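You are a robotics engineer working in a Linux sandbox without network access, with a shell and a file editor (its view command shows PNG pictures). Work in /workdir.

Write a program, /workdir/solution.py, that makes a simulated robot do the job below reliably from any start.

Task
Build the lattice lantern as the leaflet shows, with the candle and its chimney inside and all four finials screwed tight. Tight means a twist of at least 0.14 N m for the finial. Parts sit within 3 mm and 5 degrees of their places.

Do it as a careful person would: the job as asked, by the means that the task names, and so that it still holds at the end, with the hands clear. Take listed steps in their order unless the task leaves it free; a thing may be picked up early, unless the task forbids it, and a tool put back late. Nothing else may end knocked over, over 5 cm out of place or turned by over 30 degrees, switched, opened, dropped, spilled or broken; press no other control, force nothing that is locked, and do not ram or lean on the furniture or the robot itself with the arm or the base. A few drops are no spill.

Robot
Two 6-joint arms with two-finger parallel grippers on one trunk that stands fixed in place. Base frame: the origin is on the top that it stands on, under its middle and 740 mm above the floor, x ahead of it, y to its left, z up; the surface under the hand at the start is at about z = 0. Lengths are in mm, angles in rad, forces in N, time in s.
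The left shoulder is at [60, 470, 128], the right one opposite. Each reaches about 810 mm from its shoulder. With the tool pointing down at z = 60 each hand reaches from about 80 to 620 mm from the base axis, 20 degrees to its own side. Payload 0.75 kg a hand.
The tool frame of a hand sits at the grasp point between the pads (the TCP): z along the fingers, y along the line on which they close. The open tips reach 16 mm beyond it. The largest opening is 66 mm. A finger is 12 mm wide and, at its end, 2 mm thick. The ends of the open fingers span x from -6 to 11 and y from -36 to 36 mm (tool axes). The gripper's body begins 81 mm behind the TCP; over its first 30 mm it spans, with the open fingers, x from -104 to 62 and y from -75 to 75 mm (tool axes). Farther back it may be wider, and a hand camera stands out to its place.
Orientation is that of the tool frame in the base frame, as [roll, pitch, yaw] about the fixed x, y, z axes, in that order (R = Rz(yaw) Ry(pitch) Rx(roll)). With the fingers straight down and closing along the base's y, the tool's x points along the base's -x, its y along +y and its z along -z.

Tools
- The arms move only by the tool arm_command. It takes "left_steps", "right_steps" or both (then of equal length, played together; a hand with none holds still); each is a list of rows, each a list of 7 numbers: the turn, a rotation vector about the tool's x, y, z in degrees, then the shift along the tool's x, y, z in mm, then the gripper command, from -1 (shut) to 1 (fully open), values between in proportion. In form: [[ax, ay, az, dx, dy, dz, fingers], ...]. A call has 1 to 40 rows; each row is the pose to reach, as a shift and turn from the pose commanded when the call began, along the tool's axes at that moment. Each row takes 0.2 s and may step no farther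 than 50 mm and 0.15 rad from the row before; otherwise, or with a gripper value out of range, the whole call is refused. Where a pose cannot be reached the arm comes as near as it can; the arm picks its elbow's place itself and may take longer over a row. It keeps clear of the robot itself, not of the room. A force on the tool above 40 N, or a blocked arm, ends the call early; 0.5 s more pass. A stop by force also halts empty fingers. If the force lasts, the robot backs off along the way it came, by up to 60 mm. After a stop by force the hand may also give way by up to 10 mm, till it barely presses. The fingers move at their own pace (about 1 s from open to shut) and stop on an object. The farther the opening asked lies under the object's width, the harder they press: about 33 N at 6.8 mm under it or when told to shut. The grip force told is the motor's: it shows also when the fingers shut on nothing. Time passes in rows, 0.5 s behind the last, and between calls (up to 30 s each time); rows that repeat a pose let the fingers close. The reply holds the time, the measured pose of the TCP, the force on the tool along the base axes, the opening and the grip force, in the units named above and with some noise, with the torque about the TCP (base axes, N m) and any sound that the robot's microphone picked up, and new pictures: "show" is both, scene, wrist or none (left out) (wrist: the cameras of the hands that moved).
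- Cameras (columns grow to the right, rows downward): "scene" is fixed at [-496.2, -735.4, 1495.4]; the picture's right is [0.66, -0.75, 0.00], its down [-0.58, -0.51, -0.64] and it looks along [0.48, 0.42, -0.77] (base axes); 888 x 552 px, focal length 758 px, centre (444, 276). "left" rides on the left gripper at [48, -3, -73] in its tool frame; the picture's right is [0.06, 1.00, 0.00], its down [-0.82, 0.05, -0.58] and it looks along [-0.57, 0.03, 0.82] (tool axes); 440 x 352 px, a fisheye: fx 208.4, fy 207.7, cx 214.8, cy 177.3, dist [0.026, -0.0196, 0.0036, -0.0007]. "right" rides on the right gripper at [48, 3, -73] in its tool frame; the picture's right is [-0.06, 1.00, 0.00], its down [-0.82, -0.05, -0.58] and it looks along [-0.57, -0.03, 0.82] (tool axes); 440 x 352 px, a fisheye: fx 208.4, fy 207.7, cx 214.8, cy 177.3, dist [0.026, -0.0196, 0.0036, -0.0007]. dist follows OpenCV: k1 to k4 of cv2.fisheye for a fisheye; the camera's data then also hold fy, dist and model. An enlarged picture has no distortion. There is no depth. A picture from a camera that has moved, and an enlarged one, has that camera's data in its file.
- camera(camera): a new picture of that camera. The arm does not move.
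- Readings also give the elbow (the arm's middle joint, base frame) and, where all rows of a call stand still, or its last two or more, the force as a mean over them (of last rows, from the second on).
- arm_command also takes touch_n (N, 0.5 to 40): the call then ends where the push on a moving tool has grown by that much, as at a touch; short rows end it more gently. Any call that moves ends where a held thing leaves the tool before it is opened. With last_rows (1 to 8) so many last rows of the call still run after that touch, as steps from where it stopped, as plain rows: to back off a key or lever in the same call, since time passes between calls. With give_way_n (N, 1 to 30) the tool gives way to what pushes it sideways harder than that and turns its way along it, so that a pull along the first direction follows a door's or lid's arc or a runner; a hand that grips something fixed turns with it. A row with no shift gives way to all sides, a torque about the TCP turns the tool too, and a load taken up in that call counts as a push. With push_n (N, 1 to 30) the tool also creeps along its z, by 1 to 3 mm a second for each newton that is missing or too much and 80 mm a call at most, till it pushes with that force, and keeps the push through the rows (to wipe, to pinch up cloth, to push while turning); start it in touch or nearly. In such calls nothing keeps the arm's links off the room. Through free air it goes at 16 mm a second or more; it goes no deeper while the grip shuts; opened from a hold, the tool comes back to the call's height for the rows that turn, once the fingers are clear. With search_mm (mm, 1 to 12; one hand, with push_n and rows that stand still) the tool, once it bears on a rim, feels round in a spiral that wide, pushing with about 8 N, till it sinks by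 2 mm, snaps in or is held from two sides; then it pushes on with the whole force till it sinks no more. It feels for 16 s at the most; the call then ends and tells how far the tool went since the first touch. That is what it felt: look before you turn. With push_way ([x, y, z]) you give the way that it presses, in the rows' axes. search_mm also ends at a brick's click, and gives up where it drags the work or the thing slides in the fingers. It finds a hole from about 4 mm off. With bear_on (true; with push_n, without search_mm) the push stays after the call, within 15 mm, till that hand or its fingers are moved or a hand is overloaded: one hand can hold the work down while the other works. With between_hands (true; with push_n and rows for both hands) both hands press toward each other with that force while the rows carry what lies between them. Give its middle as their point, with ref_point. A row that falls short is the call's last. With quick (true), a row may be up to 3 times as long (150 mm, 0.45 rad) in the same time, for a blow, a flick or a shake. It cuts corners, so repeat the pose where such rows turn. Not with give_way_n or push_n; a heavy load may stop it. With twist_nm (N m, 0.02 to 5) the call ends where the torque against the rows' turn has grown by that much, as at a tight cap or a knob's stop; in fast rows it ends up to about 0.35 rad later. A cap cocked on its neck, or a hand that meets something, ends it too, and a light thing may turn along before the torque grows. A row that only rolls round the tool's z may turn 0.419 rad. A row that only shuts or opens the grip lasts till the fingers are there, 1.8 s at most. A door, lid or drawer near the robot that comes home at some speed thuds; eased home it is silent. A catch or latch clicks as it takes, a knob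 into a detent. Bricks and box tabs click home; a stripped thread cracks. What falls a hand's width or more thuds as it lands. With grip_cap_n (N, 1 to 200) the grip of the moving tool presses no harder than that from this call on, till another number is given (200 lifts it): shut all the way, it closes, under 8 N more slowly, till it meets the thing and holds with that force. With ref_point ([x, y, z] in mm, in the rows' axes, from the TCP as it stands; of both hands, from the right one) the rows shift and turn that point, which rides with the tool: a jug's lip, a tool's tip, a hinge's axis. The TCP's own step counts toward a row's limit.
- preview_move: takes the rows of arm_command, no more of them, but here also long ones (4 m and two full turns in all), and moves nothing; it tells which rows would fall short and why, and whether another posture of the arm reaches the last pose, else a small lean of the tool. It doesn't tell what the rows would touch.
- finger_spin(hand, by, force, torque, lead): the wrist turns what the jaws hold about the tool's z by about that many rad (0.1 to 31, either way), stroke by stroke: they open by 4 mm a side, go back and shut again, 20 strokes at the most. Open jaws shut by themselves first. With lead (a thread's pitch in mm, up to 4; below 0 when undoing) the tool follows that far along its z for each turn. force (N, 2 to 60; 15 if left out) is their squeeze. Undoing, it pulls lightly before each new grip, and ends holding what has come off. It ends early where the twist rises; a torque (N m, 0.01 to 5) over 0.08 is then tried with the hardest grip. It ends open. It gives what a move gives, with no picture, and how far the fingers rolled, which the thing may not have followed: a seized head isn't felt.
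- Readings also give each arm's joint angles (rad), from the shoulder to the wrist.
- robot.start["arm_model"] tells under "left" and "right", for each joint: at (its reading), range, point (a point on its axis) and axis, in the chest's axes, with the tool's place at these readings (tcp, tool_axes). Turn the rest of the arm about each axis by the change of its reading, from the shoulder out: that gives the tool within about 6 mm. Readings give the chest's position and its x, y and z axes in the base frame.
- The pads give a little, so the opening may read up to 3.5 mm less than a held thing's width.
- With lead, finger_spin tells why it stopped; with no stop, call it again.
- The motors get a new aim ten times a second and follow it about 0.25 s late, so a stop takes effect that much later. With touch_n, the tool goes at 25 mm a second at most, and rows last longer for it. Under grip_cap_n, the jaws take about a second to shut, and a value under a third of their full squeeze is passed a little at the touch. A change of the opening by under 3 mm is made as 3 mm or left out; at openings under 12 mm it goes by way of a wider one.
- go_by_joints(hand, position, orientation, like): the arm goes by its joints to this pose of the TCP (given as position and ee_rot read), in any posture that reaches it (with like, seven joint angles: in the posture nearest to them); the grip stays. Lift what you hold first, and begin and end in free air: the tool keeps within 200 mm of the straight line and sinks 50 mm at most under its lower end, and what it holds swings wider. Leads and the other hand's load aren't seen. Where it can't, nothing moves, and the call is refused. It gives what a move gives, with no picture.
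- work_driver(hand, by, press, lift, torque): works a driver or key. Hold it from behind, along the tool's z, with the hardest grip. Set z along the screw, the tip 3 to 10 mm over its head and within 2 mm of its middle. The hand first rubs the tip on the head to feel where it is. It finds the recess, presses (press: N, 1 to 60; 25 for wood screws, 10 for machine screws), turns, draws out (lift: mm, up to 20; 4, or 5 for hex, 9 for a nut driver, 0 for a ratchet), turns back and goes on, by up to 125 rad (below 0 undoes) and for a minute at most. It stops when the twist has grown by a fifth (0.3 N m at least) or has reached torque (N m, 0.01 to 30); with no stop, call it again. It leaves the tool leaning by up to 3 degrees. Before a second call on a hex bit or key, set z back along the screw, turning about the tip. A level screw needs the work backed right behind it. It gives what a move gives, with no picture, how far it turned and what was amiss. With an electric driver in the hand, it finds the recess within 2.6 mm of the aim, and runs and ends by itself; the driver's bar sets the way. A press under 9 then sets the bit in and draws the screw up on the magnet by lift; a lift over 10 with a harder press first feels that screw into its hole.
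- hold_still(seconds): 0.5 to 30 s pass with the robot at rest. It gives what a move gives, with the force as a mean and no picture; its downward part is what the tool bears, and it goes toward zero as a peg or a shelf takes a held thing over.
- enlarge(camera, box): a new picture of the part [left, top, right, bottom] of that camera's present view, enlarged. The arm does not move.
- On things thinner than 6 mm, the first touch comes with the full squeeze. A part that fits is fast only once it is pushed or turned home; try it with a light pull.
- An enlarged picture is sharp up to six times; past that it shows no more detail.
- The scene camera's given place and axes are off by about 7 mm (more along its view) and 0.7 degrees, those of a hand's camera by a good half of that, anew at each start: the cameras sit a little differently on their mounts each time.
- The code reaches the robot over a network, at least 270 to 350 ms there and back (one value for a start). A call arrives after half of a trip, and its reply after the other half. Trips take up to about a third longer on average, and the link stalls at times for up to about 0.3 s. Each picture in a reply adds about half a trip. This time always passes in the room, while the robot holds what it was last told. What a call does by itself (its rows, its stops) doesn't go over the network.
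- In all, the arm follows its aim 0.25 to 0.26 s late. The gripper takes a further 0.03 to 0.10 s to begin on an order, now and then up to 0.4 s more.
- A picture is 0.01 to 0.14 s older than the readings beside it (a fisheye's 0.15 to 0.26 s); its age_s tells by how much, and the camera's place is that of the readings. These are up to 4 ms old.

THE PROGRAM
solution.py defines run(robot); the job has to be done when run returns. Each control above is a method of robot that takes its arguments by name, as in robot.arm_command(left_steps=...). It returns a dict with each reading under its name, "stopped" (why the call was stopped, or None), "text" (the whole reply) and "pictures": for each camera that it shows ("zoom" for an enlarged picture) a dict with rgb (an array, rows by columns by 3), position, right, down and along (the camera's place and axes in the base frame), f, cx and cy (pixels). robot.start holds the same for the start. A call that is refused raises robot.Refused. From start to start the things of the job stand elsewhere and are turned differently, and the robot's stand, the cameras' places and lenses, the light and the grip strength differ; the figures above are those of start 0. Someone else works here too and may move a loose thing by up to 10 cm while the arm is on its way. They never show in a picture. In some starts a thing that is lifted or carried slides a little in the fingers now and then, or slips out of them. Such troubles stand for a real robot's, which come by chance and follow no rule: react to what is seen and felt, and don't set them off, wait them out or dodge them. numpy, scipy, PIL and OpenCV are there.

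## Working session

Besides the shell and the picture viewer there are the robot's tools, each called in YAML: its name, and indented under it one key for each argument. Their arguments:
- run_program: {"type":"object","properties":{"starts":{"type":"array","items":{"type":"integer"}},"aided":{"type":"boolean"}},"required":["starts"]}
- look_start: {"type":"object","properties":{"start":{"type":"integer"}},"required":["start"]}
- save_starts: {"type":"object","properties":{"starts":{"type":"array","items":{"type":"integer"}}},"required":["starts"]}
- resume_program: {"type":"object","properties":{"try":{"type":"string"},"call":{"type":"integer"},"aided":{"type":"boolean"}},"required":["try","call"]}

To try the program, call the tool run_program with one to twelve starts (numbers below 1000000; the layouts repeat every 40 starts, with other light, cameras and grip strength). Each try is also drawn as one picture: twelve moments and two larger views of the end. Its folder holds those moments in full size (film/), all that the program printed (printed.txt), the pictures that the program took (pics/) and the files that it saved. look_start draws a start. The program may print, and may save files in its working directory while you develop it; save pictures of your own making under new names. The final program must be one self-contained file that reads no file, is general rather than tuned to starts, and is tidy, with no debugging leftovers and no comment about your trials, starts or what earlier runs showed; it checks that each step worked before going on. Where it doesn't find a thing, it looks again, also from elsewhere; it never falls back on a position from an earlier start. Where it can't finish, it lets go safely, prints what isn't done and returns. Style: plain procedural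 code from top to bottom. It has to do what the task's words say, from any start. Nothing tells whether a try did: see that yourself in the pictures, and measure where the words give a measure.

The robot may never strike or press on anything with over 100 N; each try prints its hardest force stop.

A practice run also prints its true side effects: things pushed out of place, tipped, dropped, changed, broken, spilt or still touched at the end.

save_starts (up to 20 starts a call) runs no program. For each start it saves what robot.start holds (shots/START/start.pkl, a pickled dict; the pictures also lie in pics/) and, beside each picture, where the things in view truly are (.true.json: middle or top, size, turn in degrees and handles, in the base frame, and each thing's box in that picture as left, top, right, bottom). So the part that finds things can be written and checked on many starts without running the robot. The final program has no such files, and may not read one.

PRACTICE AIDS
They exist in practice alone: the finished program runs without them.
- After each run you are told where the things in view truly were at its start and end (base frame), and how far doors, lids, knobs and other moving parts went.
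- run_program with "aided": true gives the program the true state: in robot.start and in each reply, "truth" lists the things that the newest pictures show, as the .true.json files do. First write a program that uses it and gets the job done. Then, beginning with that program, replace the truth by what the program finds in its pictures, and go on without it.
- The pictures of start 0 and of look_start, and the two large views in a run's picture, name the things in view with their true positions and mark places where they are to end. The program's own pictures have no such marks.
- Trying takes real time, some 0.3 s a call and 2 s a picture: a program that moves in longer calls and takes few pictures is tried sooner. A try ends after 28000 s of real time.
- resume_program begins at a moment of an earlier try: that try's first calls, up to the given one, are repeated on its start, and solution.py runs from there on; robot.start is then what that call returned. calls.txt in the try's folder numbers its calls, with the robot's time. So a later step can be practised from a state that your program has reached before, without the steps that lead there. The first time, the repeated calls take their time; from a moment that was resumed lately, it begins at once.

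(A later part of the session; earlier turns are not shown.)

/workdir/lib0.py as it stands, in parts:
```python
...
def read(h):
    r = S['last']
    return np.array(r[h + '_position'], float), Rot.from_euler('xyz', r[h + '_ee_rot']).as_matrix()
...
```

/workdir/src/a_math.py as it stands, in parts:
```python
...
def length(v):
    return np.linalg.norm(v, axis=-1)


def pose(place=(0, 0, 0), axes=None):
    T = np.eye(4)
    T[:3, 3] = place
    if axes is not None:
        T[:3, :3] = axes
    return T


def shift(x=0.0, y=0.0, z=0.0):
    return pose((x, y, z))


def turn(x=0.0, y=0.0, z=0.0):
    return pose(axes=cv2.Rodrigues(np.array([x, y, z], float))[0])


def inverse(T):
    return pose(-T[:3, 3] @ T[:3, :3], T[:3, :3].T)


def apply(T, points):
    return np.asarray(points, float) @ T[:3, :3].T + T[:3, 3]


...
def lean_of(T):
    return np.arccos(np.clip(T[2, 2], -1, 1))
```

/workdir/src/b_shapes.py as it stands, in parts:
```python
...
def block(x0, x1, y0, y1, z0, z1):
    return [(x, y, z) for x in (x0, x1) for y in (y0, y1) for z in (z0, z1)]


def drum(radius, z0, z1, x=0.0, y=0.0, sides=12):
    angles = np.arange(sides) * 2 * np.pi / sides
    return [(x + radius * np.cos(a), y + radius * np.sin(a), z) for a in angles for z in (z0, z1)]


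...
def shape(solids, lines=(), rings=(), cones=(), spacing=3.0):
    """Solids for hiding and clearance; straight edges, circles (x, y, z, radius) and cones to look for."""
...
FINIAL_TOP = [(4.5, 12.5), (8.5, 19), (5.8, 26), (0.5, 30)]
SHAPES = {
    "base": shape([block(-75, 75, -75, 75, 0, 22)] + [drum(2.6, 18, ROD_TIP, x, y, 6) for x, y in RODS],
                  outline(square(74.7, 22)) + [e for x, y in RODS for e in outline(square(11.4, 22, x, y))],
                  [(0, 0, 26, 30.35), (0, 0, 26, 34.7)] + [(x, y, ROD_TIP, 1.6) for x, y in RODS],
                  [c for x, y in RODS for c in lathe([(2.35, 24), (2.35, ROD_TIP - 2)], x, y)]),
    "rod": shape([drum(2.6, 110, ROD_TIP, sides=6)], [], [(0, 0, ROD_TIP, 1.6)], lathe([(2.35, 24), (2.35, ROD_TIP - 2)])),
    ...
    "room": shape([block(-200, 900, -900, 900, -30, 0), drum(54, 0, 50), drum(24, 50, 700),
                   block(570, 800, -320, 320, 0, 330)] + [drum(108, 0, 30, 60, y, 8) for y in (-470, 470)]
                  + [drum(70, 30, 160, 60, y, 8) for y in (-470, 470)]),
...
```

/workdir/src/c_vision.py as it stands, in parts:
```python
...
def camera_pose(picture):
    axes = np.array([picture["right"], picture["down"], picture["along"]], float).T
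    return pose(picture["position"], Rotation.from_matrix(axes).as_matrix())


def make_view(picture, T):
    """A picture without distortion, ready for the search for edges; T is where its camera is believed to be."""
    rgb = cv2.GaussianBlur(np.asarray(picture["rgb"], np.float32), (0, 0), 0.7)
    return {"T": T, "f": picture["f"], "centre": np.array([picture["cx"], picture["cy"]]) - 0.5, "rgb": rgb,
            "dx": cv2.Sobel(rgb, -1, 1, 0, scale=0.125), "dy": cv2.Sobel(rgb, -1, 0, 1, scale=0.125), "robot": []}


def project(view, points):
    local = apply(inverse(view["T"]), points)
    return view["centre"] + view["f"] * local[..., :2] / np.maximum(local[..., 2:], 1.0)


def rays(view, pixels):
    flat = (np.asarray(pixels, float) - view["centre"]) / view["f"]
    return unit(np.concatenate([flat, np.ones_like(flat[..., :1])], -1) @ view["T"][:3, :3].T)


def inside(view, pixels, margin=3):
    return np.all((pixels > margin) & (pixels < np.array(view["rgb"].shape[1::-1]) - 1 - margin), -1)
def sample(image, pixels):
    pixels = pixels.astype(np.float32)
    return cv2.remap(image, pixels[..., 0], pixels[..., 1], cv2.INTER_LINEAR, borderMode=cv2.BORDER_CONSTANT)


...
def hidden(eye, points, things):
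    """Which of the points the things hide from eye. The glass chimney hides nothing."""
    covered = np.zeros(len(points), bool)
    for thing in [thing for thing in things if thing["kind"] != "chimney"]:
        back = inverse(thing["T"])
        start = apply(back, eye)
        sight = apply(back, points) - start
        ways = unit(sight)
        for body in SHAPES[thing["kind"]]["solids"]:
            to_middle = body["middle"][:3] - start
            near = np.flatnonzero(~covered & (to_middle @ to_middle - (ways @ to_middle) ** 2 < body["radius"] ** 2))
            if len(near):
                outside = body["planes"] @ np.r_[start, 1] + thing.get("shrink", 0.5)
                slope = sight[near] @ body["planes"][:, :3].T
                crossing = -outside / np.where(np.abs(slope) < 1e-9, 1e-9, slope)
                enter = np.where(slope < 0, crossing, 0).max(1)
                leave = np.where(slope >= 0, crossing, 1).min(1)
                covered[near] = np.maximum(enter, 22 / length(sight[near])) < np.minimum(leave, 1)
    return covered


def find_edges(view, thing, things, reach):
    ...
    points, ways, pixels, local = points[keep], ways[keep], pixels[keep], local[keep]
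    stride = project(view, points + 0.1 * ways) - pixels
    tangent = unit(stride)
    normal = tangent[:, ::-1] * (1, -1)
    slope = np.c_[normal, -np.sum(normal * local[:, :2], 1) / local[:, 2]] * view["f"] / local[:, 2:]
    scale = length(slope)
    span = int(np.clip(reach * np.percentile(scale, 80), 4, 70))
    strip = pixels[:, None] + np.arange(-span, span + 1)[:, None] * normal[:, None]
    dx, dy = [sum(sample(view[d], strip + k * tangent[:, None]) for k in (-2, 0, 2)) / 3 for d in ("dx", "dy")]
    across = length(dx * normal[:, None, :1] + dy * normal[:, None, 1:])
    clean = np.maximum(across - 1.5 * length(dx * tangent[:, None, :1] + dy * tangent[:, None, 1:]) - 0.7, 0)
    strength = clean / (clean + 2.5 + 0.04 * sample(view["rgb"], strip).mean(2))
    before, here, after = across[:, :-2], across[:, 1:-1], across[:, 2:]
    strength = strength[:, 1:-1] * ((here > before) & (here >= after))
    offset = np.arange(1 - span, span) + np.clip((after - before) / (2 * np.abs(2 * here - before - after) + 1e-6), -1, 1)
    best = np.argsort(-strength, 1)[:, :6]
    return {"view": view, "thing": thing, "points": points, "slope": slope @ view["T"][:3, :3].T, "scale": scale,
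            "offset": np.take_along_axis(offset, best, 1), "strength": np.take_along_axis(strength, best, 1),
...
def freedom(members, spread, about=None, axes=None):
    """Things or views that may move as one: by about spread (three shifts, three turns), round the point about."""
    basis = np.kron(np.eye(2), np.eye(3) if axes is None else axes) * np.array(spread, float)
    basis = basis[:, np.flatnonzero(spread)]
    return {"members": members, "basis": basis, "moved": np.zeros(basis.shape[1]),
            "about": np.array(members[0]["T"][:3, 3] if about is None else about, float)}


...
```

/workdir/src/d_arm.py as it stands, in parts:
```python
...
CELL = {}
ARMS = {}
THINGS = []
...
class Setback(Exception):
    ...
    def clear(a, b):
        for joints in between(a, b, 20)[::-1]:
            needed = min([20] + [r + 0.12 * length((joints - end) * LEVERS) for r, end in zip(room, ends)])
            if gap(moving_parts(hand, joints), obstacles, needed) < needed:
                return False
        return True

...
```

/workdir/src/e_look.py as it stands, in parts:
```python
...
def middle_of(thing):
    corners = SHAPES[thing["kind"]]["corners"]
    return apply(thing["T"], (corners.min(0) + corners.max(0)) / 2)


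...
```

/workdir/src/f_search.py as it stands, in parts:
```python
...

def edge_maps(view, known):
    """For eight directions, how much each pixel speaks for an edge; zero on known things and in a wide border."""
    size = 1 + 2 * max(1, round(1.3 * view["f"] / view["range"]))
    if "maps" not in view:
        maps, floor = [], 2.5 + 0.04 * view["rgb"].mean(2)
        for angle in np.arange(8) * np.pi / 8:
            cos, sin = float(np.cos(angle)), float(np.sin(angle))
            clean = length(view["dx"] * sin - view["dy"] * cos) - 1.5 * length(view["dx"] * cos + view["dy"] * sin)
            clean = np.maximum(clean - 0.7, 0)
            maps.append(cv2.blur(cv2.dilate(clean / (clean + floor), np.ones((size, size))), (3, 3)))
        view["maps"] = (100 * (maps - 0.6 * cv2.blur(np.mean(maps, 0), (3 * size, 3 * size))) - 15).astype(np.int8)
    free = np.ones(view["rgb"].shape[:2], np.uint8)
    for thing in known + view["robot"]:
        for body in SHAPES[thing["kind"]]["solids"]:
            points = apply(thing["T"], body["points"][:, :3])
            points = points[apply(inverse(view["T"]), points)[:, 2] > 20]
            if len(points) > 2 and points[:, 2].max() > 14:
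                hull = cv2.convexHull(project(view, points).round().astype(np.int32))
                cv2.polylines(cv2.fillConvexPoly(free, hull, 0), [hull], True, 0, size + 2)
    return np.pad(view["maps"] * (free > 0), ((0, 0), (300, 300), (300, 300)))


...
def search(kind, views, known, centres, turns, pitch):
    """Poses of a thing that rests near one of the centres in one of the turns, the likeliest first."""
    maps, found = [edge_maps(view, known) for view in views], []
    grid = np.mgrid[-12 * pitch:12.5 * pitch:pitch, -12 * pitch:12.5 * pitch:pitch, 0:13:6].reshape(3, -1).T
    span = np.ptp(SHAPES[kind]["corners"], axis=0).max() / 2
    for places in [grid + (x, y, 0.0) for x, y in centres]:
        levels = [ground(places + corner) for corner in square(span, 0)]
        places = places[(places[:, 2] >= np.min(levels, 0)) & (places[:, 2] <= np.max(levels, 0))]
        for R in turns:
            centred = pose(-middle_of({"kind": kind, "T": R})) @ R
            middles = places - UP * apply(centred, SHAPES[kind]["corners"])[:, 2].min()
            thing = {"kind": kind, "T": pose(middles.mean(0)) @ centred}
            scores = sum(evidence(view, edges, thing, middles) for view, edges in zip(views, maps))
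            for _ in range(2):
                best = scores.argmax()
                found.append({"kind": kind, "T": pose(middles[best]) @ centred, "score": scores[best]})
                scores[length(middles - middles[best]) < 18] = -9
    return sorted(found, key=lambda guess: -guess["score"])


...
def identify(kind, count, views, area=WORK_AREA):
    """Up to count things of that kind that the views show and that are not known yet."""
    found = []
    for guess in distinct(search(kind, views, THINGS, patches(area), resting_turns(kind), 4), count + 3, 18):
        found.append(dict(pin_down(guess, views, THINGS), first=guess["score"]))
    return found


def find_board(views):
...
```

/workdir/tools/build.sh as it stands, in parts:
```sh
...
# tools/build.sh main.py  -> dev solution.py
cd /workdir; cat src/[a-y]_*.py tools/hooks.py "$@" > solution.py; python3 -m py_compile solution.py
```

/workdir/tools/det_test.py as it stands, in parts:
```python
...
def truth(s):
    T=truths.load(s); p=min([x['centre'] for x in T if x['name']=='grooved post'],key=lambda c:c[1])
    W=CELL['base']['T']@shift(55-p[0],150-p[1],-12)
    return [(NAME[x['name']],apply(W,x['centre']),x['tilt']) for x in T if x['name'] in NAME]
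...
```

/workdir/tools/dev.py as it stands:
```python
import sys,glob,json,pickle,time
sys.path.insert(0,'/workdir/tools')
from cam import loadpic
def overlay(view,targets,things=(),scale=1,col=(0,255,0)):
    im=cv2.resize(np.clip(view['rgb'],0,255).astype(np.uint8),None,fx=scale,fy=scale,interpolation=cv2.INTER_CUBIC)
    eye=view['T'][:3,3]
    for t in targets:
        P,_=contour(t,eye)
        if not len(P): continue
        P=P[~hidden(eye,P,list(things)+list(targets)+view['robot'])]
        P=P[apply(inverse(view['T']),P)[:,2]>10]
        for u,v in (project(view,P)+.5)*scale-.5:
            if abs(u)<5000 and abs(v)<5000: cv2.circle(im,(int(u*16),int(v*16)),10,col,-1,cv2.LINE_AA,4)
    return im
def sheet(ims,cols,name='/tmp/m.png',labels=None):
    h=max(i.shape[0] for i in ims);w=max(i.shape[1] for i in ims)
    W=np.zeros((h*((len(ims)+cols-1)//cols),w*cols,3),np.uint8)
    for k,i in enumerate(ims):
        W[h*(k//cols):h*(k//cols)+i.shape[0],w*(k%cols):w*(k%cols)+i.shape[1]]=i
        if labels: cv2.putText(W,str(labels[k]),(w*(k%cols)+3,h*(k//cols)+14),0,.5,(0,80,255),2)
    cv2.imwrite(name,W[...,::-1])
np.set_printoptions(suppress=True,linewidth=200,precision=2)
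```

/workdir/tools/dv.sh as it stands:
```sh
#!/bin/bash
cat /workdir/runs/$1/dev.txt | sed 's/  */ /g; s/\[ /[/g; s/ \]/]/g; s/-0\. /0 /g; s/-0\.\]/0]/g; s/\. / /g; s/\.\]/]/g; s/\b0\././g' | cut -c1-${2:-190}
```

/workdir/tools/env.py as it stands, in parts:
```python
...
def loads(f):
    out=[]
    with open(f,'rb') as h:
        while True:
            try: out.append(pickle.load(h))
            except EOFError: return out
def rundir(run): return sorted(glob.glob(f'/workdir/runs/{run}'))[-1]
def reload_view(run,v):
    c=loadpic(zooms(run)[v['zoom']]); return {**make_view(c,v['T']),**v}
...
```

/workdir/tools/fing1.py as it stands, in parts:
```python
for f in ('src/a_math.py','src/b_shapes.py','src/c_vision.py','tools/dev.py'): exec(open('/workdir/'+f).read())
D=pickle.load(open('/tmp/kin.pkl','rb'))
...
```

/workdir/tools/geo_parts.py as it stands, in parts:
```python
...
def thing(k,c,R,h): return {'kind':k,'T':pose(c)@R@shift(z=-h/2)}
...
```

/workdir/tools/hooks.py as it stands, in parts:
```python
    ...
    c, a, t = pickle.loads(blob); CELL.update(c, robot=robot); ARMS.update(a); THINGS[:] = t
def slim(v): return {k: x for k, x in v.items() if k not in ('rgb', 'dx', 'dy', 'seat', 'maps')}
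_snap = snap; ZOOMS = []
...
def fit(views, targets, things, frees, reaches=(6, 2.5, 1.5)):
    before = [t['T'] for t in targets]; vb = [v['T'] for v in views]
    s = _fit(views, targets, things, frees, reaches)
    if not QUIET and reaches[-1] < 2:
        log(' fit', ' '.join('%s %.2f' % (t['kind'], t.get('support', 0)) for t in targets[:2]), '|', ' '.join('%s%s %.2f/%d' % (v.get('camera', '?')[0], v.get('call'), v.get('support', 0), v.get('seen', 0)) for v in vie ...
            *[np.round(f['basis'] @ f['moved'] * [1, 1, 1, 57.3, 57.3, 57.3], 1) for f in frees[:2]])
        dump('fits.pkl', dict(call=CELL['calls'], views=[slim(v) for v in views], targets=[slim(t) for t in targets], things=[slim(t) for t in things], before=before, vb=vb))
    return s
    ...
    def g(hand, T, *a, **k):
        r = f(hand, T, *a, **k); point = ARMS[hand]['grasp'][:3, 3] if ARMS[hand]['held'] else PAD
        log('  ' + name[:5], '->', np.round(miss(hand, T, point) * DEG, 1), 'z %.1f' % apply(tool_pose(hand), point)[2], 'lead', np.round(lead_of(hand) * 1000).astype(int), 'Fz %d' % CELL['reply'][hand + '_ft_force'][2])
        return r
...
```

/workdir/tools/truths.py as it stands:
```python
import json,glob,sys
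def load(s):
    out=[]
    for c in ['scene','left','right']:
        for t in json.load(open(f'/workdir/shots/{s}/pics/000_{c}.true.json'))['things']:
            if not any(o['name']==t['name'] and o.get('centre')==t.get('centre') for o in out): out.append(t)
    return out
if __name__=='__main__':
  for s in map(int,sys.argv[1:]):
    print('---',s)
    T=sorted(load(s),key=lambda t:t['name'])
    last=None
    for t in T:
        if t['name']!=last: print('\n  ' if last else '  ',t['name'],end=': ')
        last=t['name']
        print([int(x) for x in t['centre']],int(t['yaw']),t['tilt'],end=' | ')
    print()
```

View /tmp/m.png

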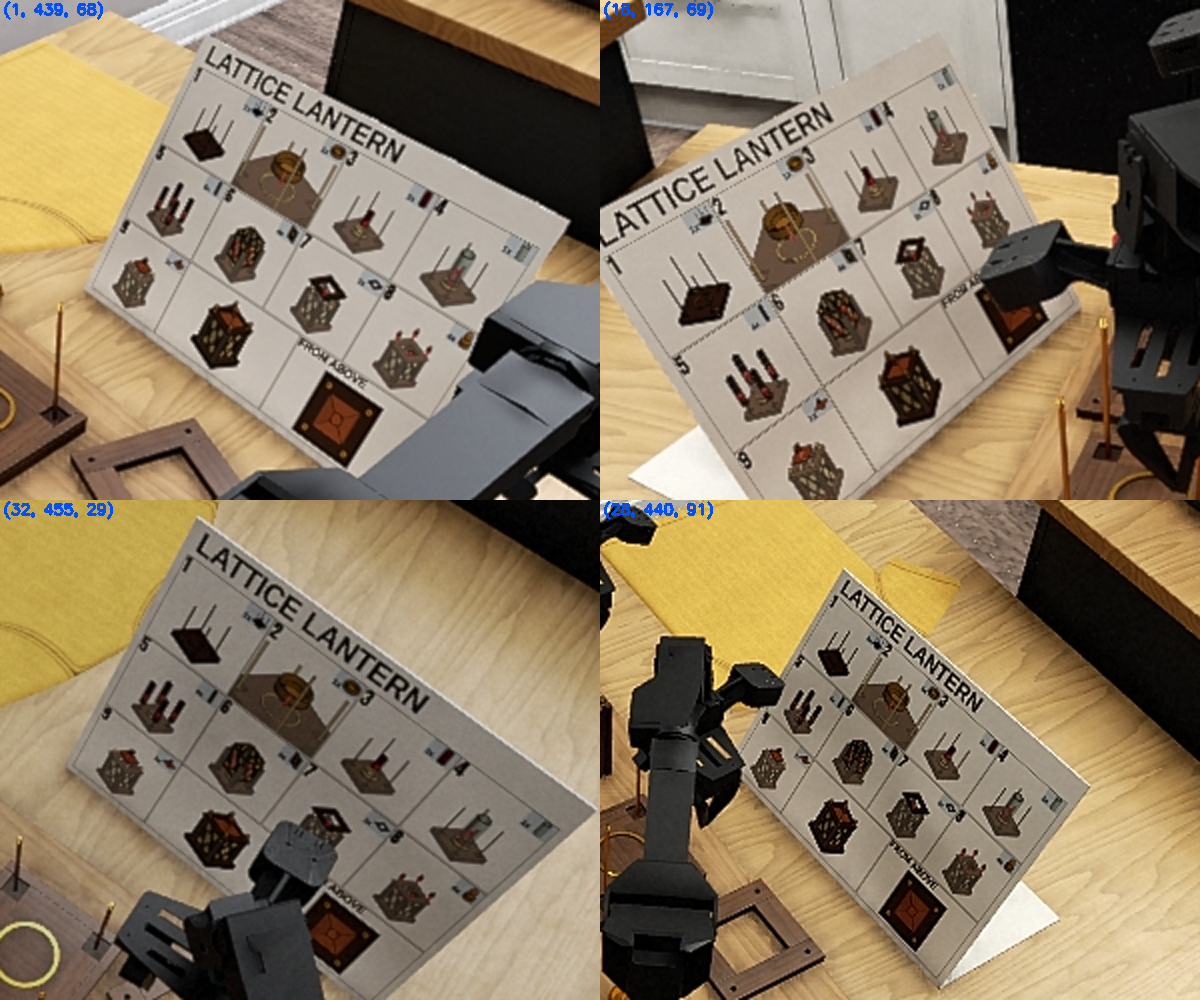

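```bash
cd /workdir && cat > /tmp/lf3.py <<'E'
exec(open('/workdir/tools/env.py').read())
D={1:((439,68),(0,0),{(1,0):(85,292),(1,1):(207,34),(-1,1):(570,221)}),32:((455,29),(0,500),{(1,0):(68,770),(1,1):(196,519),(-1,1):(594,810)}),
28:((440,91),(600,500),{(1,1):(843,570),(-1,1):(1088,788),(-1,0):(939,987),(1,0):(731,758)}),18:((167,69),(600,0),{(-1,1):(936,33),(-1,0):(1081,309)})}
V={}
for s in D: p=pickle.load(open(f'/workdir/shots/{s}/start.pkl','rb'))['pictures']['scene']; V[s]=make_view(p,camera_pose(p))
def f(x):
    r=[]
    for k,(s,(o,t,C)) in enumerate(D.items()):
        T=shift(*x[3+3*k:5+3*k])@turn(z=x[5+3*k])
        for (a,b),u in C.items(): r+=list(project(V[s],apply(T,(b*x[1],a*x[0],b*x[2])))-(np.array(o)+(np.array(u)-t+.5)/2-.5))
    return r
r=least_squares(f,[220,100,330]+[550,-100,0]*4); print(r.x,r.fun)
x=r.x; T=shift(*x[3:5])@turn(z=x[5])@turn(y=np.arctan2(x[1],x[2]))
for u in [(196,68),(158,147),(122,222),(89,288),(544,249),(262,410),(155,337),(430,418),(293,340)]:
    e=apply(inverse(T),V[1]['T'][:3,3]); d=rays(V[1],np.array((439,68))+(np.array(u)+.5)/2-.5)@T[:3,:3]; print((e-d*e[0]/d[0])[1:].round(),end='')
E
python3 /tmp/lf3.py
```

```text
[ 210.21  147.31  258.98  551.65  -84.69   -0.03  525.05 -108.22   -0.05  528.47 -111.39    0.04  569.41  -58.17   -0.25] [ 1.39 -0.91 -0.79  1.9  -0.38 -0.24 -0.67 -1.91  0.09  1.9   0.42 -0.29  0.63 -2.2   0.43 -0.21 -0.46  0.7  -0.7   1.41 -0.48 -0.85  0.53  0.57]
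[205. 267.][206. 178.][207.  88.][210.   3.][-205.  269.][-50.   6.][102.   2.][-199.   93.][-43.  83.]
```

```bash
cd /workdir && tools/dv.sh 014_start3 110 | grep "fit candle\|fit chim" | head -14; ls runs | head -40 | tr '\n' ' '; cat > /tmp/w.py <<'E'
exec(open('/workdir/tools/env.py').read())
run='014_start3'; F=[f for f in loads(rundir(run)+'/fits.pkl') if f['targets'][0]['kind'] in('candle','chimney')]
SHAPES['wick']=shape([drum(1,0,1)],[],[(0,0,z,1.) for z in (60,65,70)]); ims=[]
for kind in ('candle','chimney'):
  G=[f for f in F if f['targets'][0]['kind']==kind]
  for f,i in ((G[0],0),(G[0],1),(G[1],1)):
    V=reload_view(run,f['views'][i]); sc=440/V['rgb'].shape[0]; im=overlay(V,[dict(f['targets'][0],kind='wick')] if kind=='candle' else [],[],sc); w=im.shape[1]; ims.append(im[:,max(0,w//2-220):w//2+220])
sheet(ims,3)
E
python3 /tmp/w.py
```

```text
114 fit candle .72 | r113 .71/107 s114 .67/21 | [-.1 -.2 -.1 .1 -.5 .1] [0 0 .2 0 0 0]
126 fit candle .73 base .72 cup .70 | r124 .71/724 l125 .75/322 s126 .70/506 | [.5 .3 1.6 .7 .1 0] [.1 .1 0 0 
133 fit candle .62 base .66 cup .58 | r131 .58/412 l132 .63/261 s133 .67/489 | [0 .2 0 .2 0 0] [-.3 -.1 0 0 0 
145 fit candle .67 base .71 cup .61 | r143 .67/372 l144 .66/221 s145 .67/462 | [-.1 -.1 0 -.1 0 0] [.2 .2 0 0 
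154 fit chimney .33 | r153 .27/239 s154 .43/109 | [.6 .6 0 -.2 0 0] [.1 .1 0 0 0 0]
166 fit chimney .57 base .63 cup .55 candle .61 | r164 .58/867 l165 .68/133 s166 .66/302 | [.2 .2 -.7 .3 -.4 0
171 fit chimney .57 base .64 cup .51 candle .63 | r169 .57/765 l170 .61/139 s171 .69/302 | [0 0 .3 -.1 0 0] [0
189 fit chimney .00 base .62 cup .51 candle .65 | r187 .55/620 l188 .60/146 s189 .73/243 | [0 0 0 0 0 0] [.1 0
003_start1 004_start1 005_start1 006_start1 007_start0 007_start2 008_start2 009_start16 009_start19 010_start2 010_start3 011_start1 011_start10 011_start15 011_start3 012_start1 012_start10 012_start15 012_start18 012_start25 012_start3 013_start17 013_start19 013_start3 014_start3 015_start3 016_start3 017_start3 018_start3 019_start3 020_start3 021_start19 022_start19 
```

View /tmp/m.png

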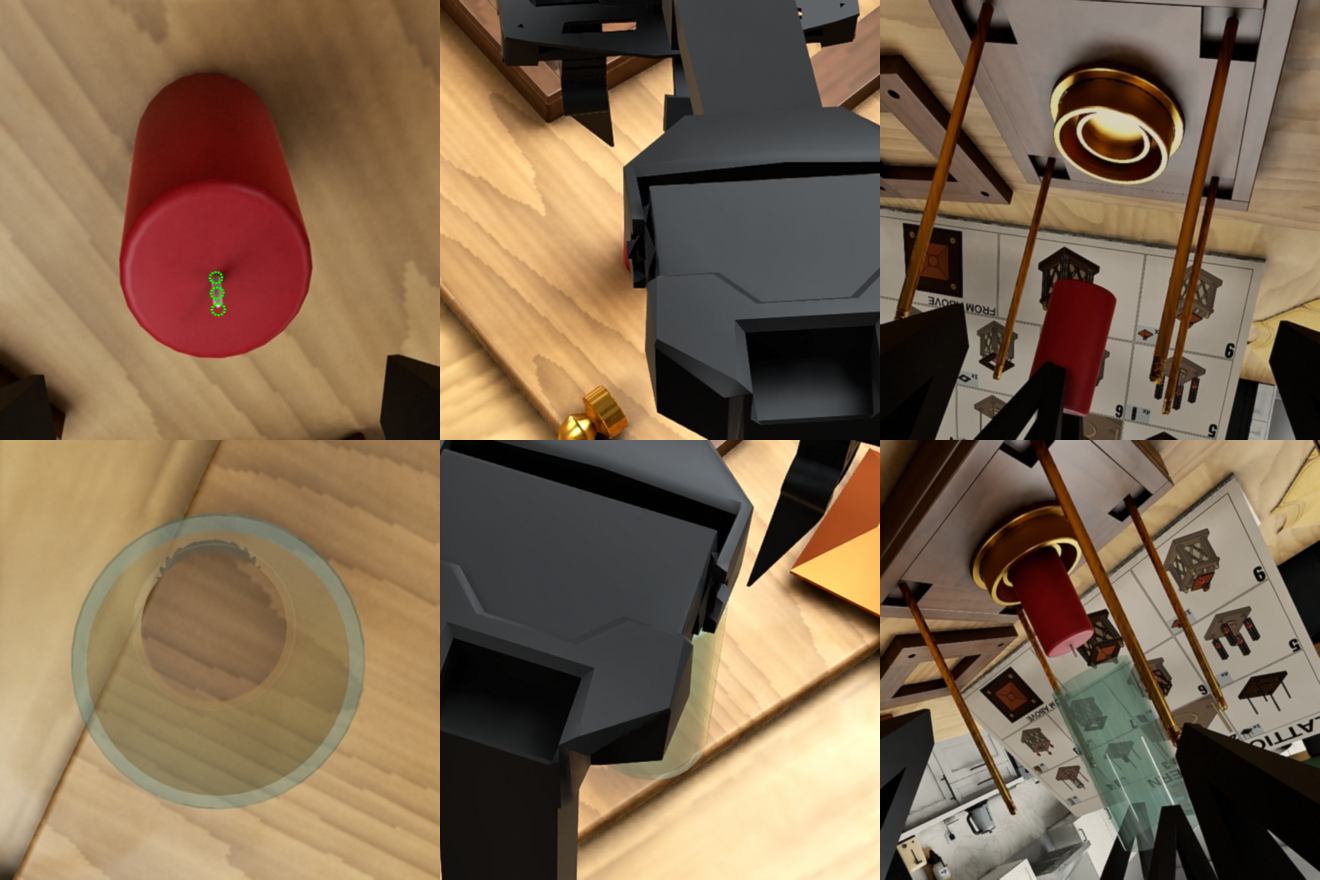

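```bash
cd /workdir && python3 - <<'E'
def sub(p,a,b):
    s=open(p).read(); assert s.count(a)==1,(p,a,s.count(a)); open(p,'w').write(s.replace(a,b))
sub('src/c_vision.py','''    return {"T": T, "f": picture["f"], "centre": np.array([picture["cx"], picture["cy"]]) - 0.5, "rgb": rgb,
            "dx": cv2.Sobel(rgb, -1, 1, 0, scale=0.125), "dy": cv2.Sobel(rgb, -1, 0, 1, scale=0.125), "robot": []}
''','''    return {"T": T, "f": picture["f"], "centre": np.array([picture["cx"], picture["cy"]]) - 0.5, "rgb": rgb,
            "gradients": {}, "maps": {}, "robot": []}


def gradients(view, glass):
    """How the picture changes along its rows and its columns; glass shows by its green tint more than by its shade."""
    if glass not in view["gradients"]:
        image = view["rgb"]
        if glass:
            red, green, _ = cv2.split(cv2.GaussianBlur(image, (0, 0), GL[0]))
            image = np.dstack([GL[1] * image, GL[2] * (green - red) / (green + red + 40)])
        view["gradients"][glass] = [cv2.Sobel(image, -1, *order, scale=0.125) for order in ((1, 0), (0, 1))]
    return view["gradients"][glass]
GL=[1.2,0.5,900]
''')
sub('src/c_vision.py','''    dx, dy = [sum(sample(view[d], strip + k * tangent[:, None]) for k in (-2, 0, 2)) / 3 for d in ("dx", "dy")]
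''','''    dx, dy = [sum(sample(image, strip + k * tangent[:, None]) for k in (-2, 0, 2)) / 3
              for image in gradients(view, thing["kind"] == "chimney")]
''')
sub('src/c_vision.py','''    """Which of the points the things hide from eye. The glass chimney hides nothing."""''','''    """Which of the points the things hide from eye."""''')
sub('src/c_vision.py','''if thing["kind"] != "chimney"]:''','''if thing["kind"] not in ("chimney", "unknown")]:''')
sub('src/f_search.py','def edge_maps(view, known):','def edge_maps(view, known, glass):')
sub('src/f_search.py','''    if "maps" not in view:
        maps, floor = [], 2.5 + 0.04 * view["rgb"].mean(2)''','''    if glass not in view["maps"]:
        maps, floor, (dx, dy) = [], 2.5 + 0.04 * view["rgb"].mean(2), gradients(view, glass)''')
sub('src/f_search.py','''            clean = length(view["dx"] * sin - view["dy"] * cos) - 1.5 * length(view["dx"] * cos + view["dy"] * sin)
            clean = np.maximum(clean - 0.7, 0)''','''            clean = np.maximum(length(dx * sin - dy * cos) - 1.5 * length(dx * cos + dy * sin) - 0.7, 0)''')
sub('src/f_search.py','''        view["maps"] = (100 * (maps - 0.6 * cv2.blur(np.mean(maps, 0), (3 * size, 3 * size))) - 15).astype(np.int8)''','''        clutter = cv2.blur(np.mean(maps, 0), (3 * size, 3 * size))
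        view["maps"][glass] = (100 * (maps - 0.6 * clutter) - 15).astype(np.int8)''')
sub('src/f_search.py','np.pad(view["maps"] *','np.pad(view["maps"][glass] *')
sub('src/f_search.py','edge_maps(view, known) for','edge_maps(view, known, kind == "chimney") for')
sub('src/f_search.py','points[:, 2].max() > 14:','points[:, 2].max() > 14 and thing["kind"] != "unknown":')
sub('src/b_shapes.py','''                   block(570, 800, -320, 320, 0, 330)] + [drum(108, 0, 30, 60, y, 8) for y in (-470, 470)]''','''                   LEAFLET] + [drum(108, 0, 30, 60, y, 8) for y in (-470, 470)]''')
sub('src/b_shapes.py','''SHAPES = {''','''LEAFLET = [(x + 0.57 * z, y, z) for x, y in ((490, -345), (510, 120), (620, 170), (700, -345)) for z in (0, 260)]
SHAPES = {''')
sub('tools/hooks.py',"('rgb', 'dx', 'dy', 'seat', 'maps')","('rgb', 'gradients', 'seat', 'maps')")
open('tools/sub.py','w').write('''def sub(p,a,b):
    import glob
    p=glob.glob('/workdir/src/%s_*.py'%p)[0] if len(p)==1 else p
    s=open(p).read(); assert s.count(a)==1,(p,a,s.count(a)); open(p,'w').write(s.replace(a,b))
''')
E
cat > /tmp/ch.py <<'E'
exec(open('/workdir/tools/det_test.py').read().split("if __name__")[0])
for run in sys.argv[1:]:
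    s=int(run.split('start')[1]); n,tag,(c,a,t)=[x for x in loads(rundir(run)+'/states.pkl') if 'survey' in x[2][0]][0]; CELL.clear(); CELL.update(c); ARMS.update(a); THINGS[:]=t
    V=[reload_view(run,v) for v in CELL['survey']]; TR=truth(s)
    for v in V: v['believed']=v['T']; v.setdefault('focus',v['T'][:3,3]+v['range']*rays(v,np.array(v['rgb'].shape[1::-1])/2))
    if run<'013':
        for v in V: v['T']=v['believed']=shift(z=4)@v['T']
    THINGS[1:]=[CELL['base']]; find_board(V)
    for k,c,tl in TR:
        if k not in('chimney','finial'): g={'kind':k,'T':np.eye(4)}; g['T']=pose(c-middle_of(g)); THINGS.append(g)
    for GL in ([1,1,0],[1.2,0.5,900],[1.2,0,900],[0.8,0.3,1400]):
        for v in V: v['maps']={}; v['gradients']={}
        F=identify('chimney',0,V); txt=[]
        for f in F:
            d,tl=min((length(middle_of(f)-c),tl) for k,c,tl in TR if k=='chimney')
            txt.append('%d/%d/%d'%(100*f['first'],100*f['score'],100*f['support'])+('[%.1f,%d]'%(d,np.degrees(lean_of(f['T']))-tl) if d<55 else ''))
        print(run,GL,*txt,flush=True)
E
python3 /tmp/ch.py 013_start3 013_start17 012_start1 012_start10 > /tmp/a.txt 2>&1 & python3 /tmp/ch.py 013_start19 012_start25 012_start15 012_start18; wait; cat /tmp/a.txt
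```

```text
013_start19 [1, 1, 0] 63/112/37[1.2,0] 61/78/26[2.5,3] 60/58/21
013_start19 [1.2, 0.5, 900] 54/104/38[1.3,0] 43/17/15 38/43/19
013_start19 [1.2, 0, 900] 34/81/33[1.4,0] 27/10/12 21/14/13
013_start19 [0.8, 0.3, 1400] 71/122/45[1.8,0] 45/44/16 38/31/14
012_start25 [1, 1, 0] 67/107/25 55/85/26 53/94/24
012_start25 [1.2, 0.5, 900] 36/83/22 32/32/10 32/90/27
012_start25 [1.2, 0, 900] 12/19/35[3.5,0] 12/61/29 11/29/26
012_start25 [0.8, 0.3, 1400] 39/85/20 28/87/29 27/58/22
012_start15 [1, 1, 0] 146/179/45[1.5,0] 70/77/27[37.7,90] 52/55/42
012_start15 [1.2, 0.5, 900] 121/151/39[1.2,0] 49/53/36 47/50/21[37.9,91]
012_start15 [1.2, 0, 900] 62/75/23[1.6,1] 43/21/28 42/19/37
012_start15 [0.8, 0.3, 1400] 125/150/37[0.5,0] 59/60/22[38.2,92] 52/59/30
013_start3 [1, 1, 0] 97/125/39[1.2,1] 54/62/19 52/54/24
013_start3 [1.2, 0.5, 900] 86/113/36[0.9,0] 45/45/25 35/35/23
013_start3 [1.2, 0, 900] 50/73/28[1.6,0] 33/35/20 25/31/24
013_start3 [0.8, 0.3, 1400] 100/125/38[0.6,0] 46/47/23 35/43/27
013_start17 [1, 1, 0] 66/72/39 60/51/15 58/58/16
013_start17 [1.2, 0.5, 900] 46/54/26 42/58/31 41/99/38[1.8,0]
013_start17 [1.2, 0, 900] 38/23/22 36/91/29[2.4,2] 32/27/21
013_start17 [0.8, 0.3, 1400] 62/122/40[2.1,0] 50/60/27 46/55/29
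012_start1 [1, 1, 0] 44/68/23 43/70/27 41/46/20
012_start1 [1.2, 0.5, 900] 27/30/31 27/46/18 24/37/24
012_start1 [1.2, 0, 900] 20/27/38[3.7,0] 13/8/7 12/32/16
012_start1 [0.8, 0.3, 1400] 33/38/50[3.8,0] 26/30/13 25/27/14
012_start10 [1, 1, 0] 113/160/30[0.8,0] 82/89/28 78/90/25
012_start10 [1.2, 0.5, 900] 99/153/25[0.9,0] 51/60/24 46/48/15
012_start10 [1.2, 0, 900] 78/-22/22[30.8,84] 27/49/16[33.8,83] 17/32/32
012_start10 [0.8, 0.3, 1400] 133/192/30[1.1,0] 69/99/23[52.7,82] 46/55/25Traceback (most recent call last):
  File "/tmp/ch.py", line 3, in <module>
    s=int(run.split('start')[1]); n,tag,(c,a,t)=[x for x in loads(rundir(run)+'/states.pkl') if 'survey' in x[2][0]][0]; CELL.clear(); CELL.update(c); ARMS.update(a); THINGS[:]=t
                                                            ~~~~~^^^^^^^^^^^^^^^^^^^^^^^^^^^
  File "<string>", line 7, in loads
FileNotFoundError: [Errno 2] No such file or directory: '/workdir/runs/012_start18/states.pkl'
```

```bash
cd /workdir && cat > /tmp/ch2.py <<'E'
exec(open('/workdir/tools/det_test.py').read().split("if __name__")[0])
ims=[];ims2=[];L=[]
for run in sys.argv[1:]:
    s=int(run.split('start')[1]); n,tag,(c,a,t)=[x for x in loads(rundir(run)+'/states.pkl') if 'survey' in x[2][0]][0]; CELL.clear(); CELL.update(c); ARMS.update(a); THINGS[:]=t
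    V=[reload_view(run,v) for v in CELL['survey']]; c=[c for k,c,tl in truth(s) if k=='chimney'][0]
    for cam in ('scene','right'):
        v=min([v for v in V if v['camera']==cam],key=lambda v:length(project(v,c)-np.array(v['rgb'].shape[1::-1])/2))
        r,g,b=cv2.split(cv2.GaussianBlur(v['rgb'],(0,0),1.5)); t=(g-r)/(g+r+10); t=np.clip(100+(t-np.median(t))*1200,0,255)
        sz=int(200*v['f']/v['range']); cr=lambda im:cv2.resize(cv2.getRectSubPix(im.astype(np.uint8),(sz,sz),tuple(project(v,c))),(190,190))
        ims.append(cr(v['rgb'])); ims2.append(cr(np.dstack([t]*3)))
sheet(ims+ims2,len(ims))
E
python3 /tmp/ch2.py 013_start17 012_start1 012_start10 012_start25
```

```text
(no output)
```

View /tmp/m.png

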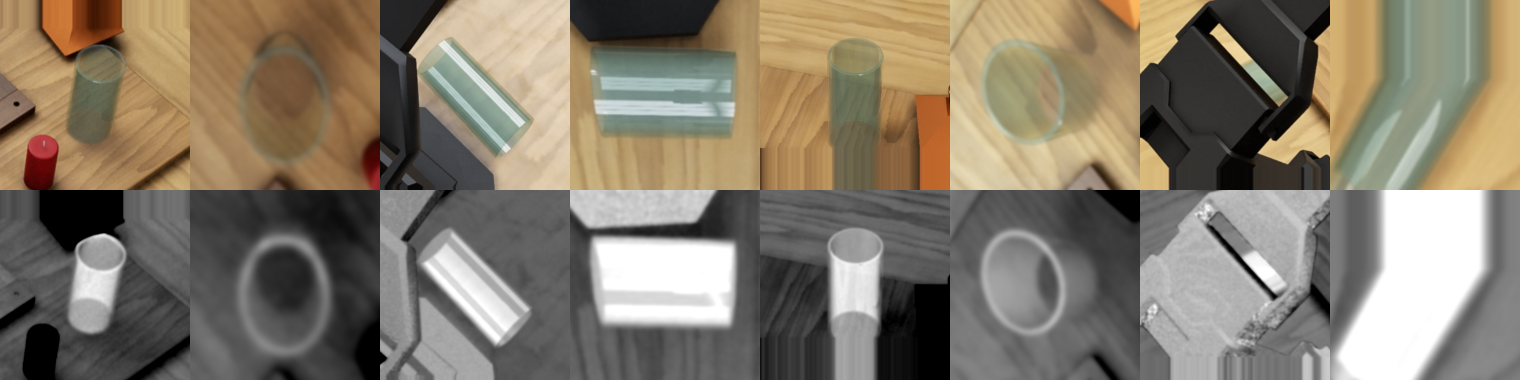

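```bash
cd /workdir && python3 - <<'E'
exec(open('tools/sub.py').read())
sub('b','''[drum(108, 0, 30, 60, y, 8) for y in (-470, 470)]
                  + [drum(70, 30, 160, 60, y, 8) for y in (-470, 470)]),''','''[drum(104, 0, 22, 60, y, 8) for y in (-470, 470)]
                  + [drum(62, 22, 82, 60, y, 8) for y in (-470, 470)] + [drum(45, 82, 160, 60, y, 8) for y in (-470, 470)]),''')
E
sed -i 's/for GL in (.*):/for GL in ([0.8,0.3,2500],[0.8,0,2500],[0.8,0,4000]):/' /tmp/ch.py; python3 /tmp/ch.py 013_start3 013_start17 012_start1 > /tmp/a.txt 2>&1 & python3 /tmp/ch.py 013_start19 012_start10 012_start15; wait; cat /tmp/a.txt
cat > /tmp/ch3.py <<'E'
exec(open('/workdir/tools/env.py').read())
run='014_start3'; F=[f for f in loads(rundir(run)+'/fits.pkl') if f['targets'][0]['kind']=='chimney']; ims=[]
for f in F:
  for GL in ([1,1,0],[0.8,0.3,1400],[0.8,0.3,2500],[0.8,0,4000]):
    V=[reload_view(run,v) for v in f['views']]; t=dict(f['targets'][0]); fr=freedom([t],[1,1,1,.01,.01,0])
    fit(V,[t],[x for x in f['things'] if x['kind']!='chimney'],[fr],(4,2,1.5)); print(f['call'],GL,[round(float(v.get('support',0)),2) for v in V],(fr['basis']@fr['moved'])[:3])
E
python3 /tmp/ch3.py
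```

```text
013_start19 [0.8, 0.3, 2500] 99/148/52[1.9,0] 60/60/21 54/57/27
013_start19 [0.8, 0, 2500] 97/145/52[2.0,0] 57/57/20 51/61/21
013_start19 [0.8, 0, 4000] 115/160/57[2.1,0] 68/70/24 65/68/31
012_start10 [0.8, 0.3, 2500] 176/238/36[1.3,0] 103/131/29[52.9,82] 73/80/25
012_start10 [0.8, 0, 2500] 171/230/36[1.3,0] 102/128/28[52.8,82] 69/78/25
012_start10 [0.8, 0, 4000] 197/256/40[1.4,0] 125/147/33[52.9,82] 96/101/28
012_start15 [0.8, 0.3, 2500] 158/180/41[0.7,0] 90/93/25[38.7,91] 56/63/40
012_start15 [0.8, 0, 2500] 145/162/37[0.7,0] 89/91/23[39.1,91] 55/30/35
012_start15 [0.8, 0, 4000] 171/186/41[0.7,0] 112/115/26[39.3,90] 70/67/26[46.0,89]
013_start3 [0.8, 0.3, 2500] 130/153/47[1.6,0] 55/56/25 49/40/17
013_start3 [0.8, 0, 2500] 123/146/47[1.6,0] 53/53/26 48/40/17
013_start3 [0.8, 0, 4000] 145/165/51[1.7,0] 72/63/21[48.2,88] 60/59/27
013_start17 [0.8, 0.3, 2500] 84/144/44[2.2,0] 64/62/35 55/66/31
013_start17 [0.8, 0, 2500] 83/142/44[2.2,0] 58/63/35 52/42/29
013_start17 [0.8, 0, 4000] 96/153/47[2.2,0] 72/75/40 65/62/27
012_start1 [0.8, 0.3, 2500] 47/51/53[3.8,0] 43/42/24 42/53/19
012_start1 [0.8, 0, 2500] 45/51/53[3.8,0] 40/36/23 39/41/23
012_start1 [0.8, 0, 4000] 54/45/24 53/58/57[3.8,0] 52/50/25
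154 [1, 1, 0] [0.4, 0.38] [-0.27 -0.23 -2.28]
154 [0.8, 0.3, 1400] [0.43, 0.28] [-0.41 -0.38 -1.76]
154 [0.8, 0.3, 2500] [0.5, 0.31] [-0.5  -0.3  -1.82]
154 [0.8, 0, 4000] [0.53, 0.36] [-0.78 -0.16 -1.75]
166 [1, 1, 0] [0.4, 0.49, 0.0] [0.05 0.29 0.45]
166 [0.8, 0.3, 1400] [0.51, 0.43, 0.0] [ 0.28  0.27 -0.3 ]
166 [0.8, 0.3, 2500] [0.55, 0.49, 0.0] [ 0.33  0.29 -0.28]
166 [0.8, 0, 4000] [0.57, 0.53, 0.0] [ 0.36  0.31 -0.25]
171 [1, 1, 0] [0.45, 0.41, 0.34] [ 0.8   0.62 -0.08]
171 [0.8, 0.3, 1400] [0.48, 0.39, 0.24] [-0.37  0.13 -0.1 ]
171 [0.8, 0.3, 2500] [0.46, 0.49, 0.29] [-0.48  0.11  0.34]
171 [0.8, 0, 4000] [0.49, 0.53, 0.33] [-0.54  0.12  0.5 ]
189 [1, 1, 0] [0.45, 0.42, 0.0] [ 0.38  0.03 -0.42]
189 [0.8, 0.3, 1400] [0.5, 0.32, 0.0] [ 0.39 -0.01 -0.37]
189 [0.8, 0.3, 2500] [0.54, 0.36, 0.0] [ 0.36 -0.06 -0.37]
189 [0.8, 0, 4000] [0.57, 0.38, 0.0] [ 0.33 -0.12 -0.36]
```

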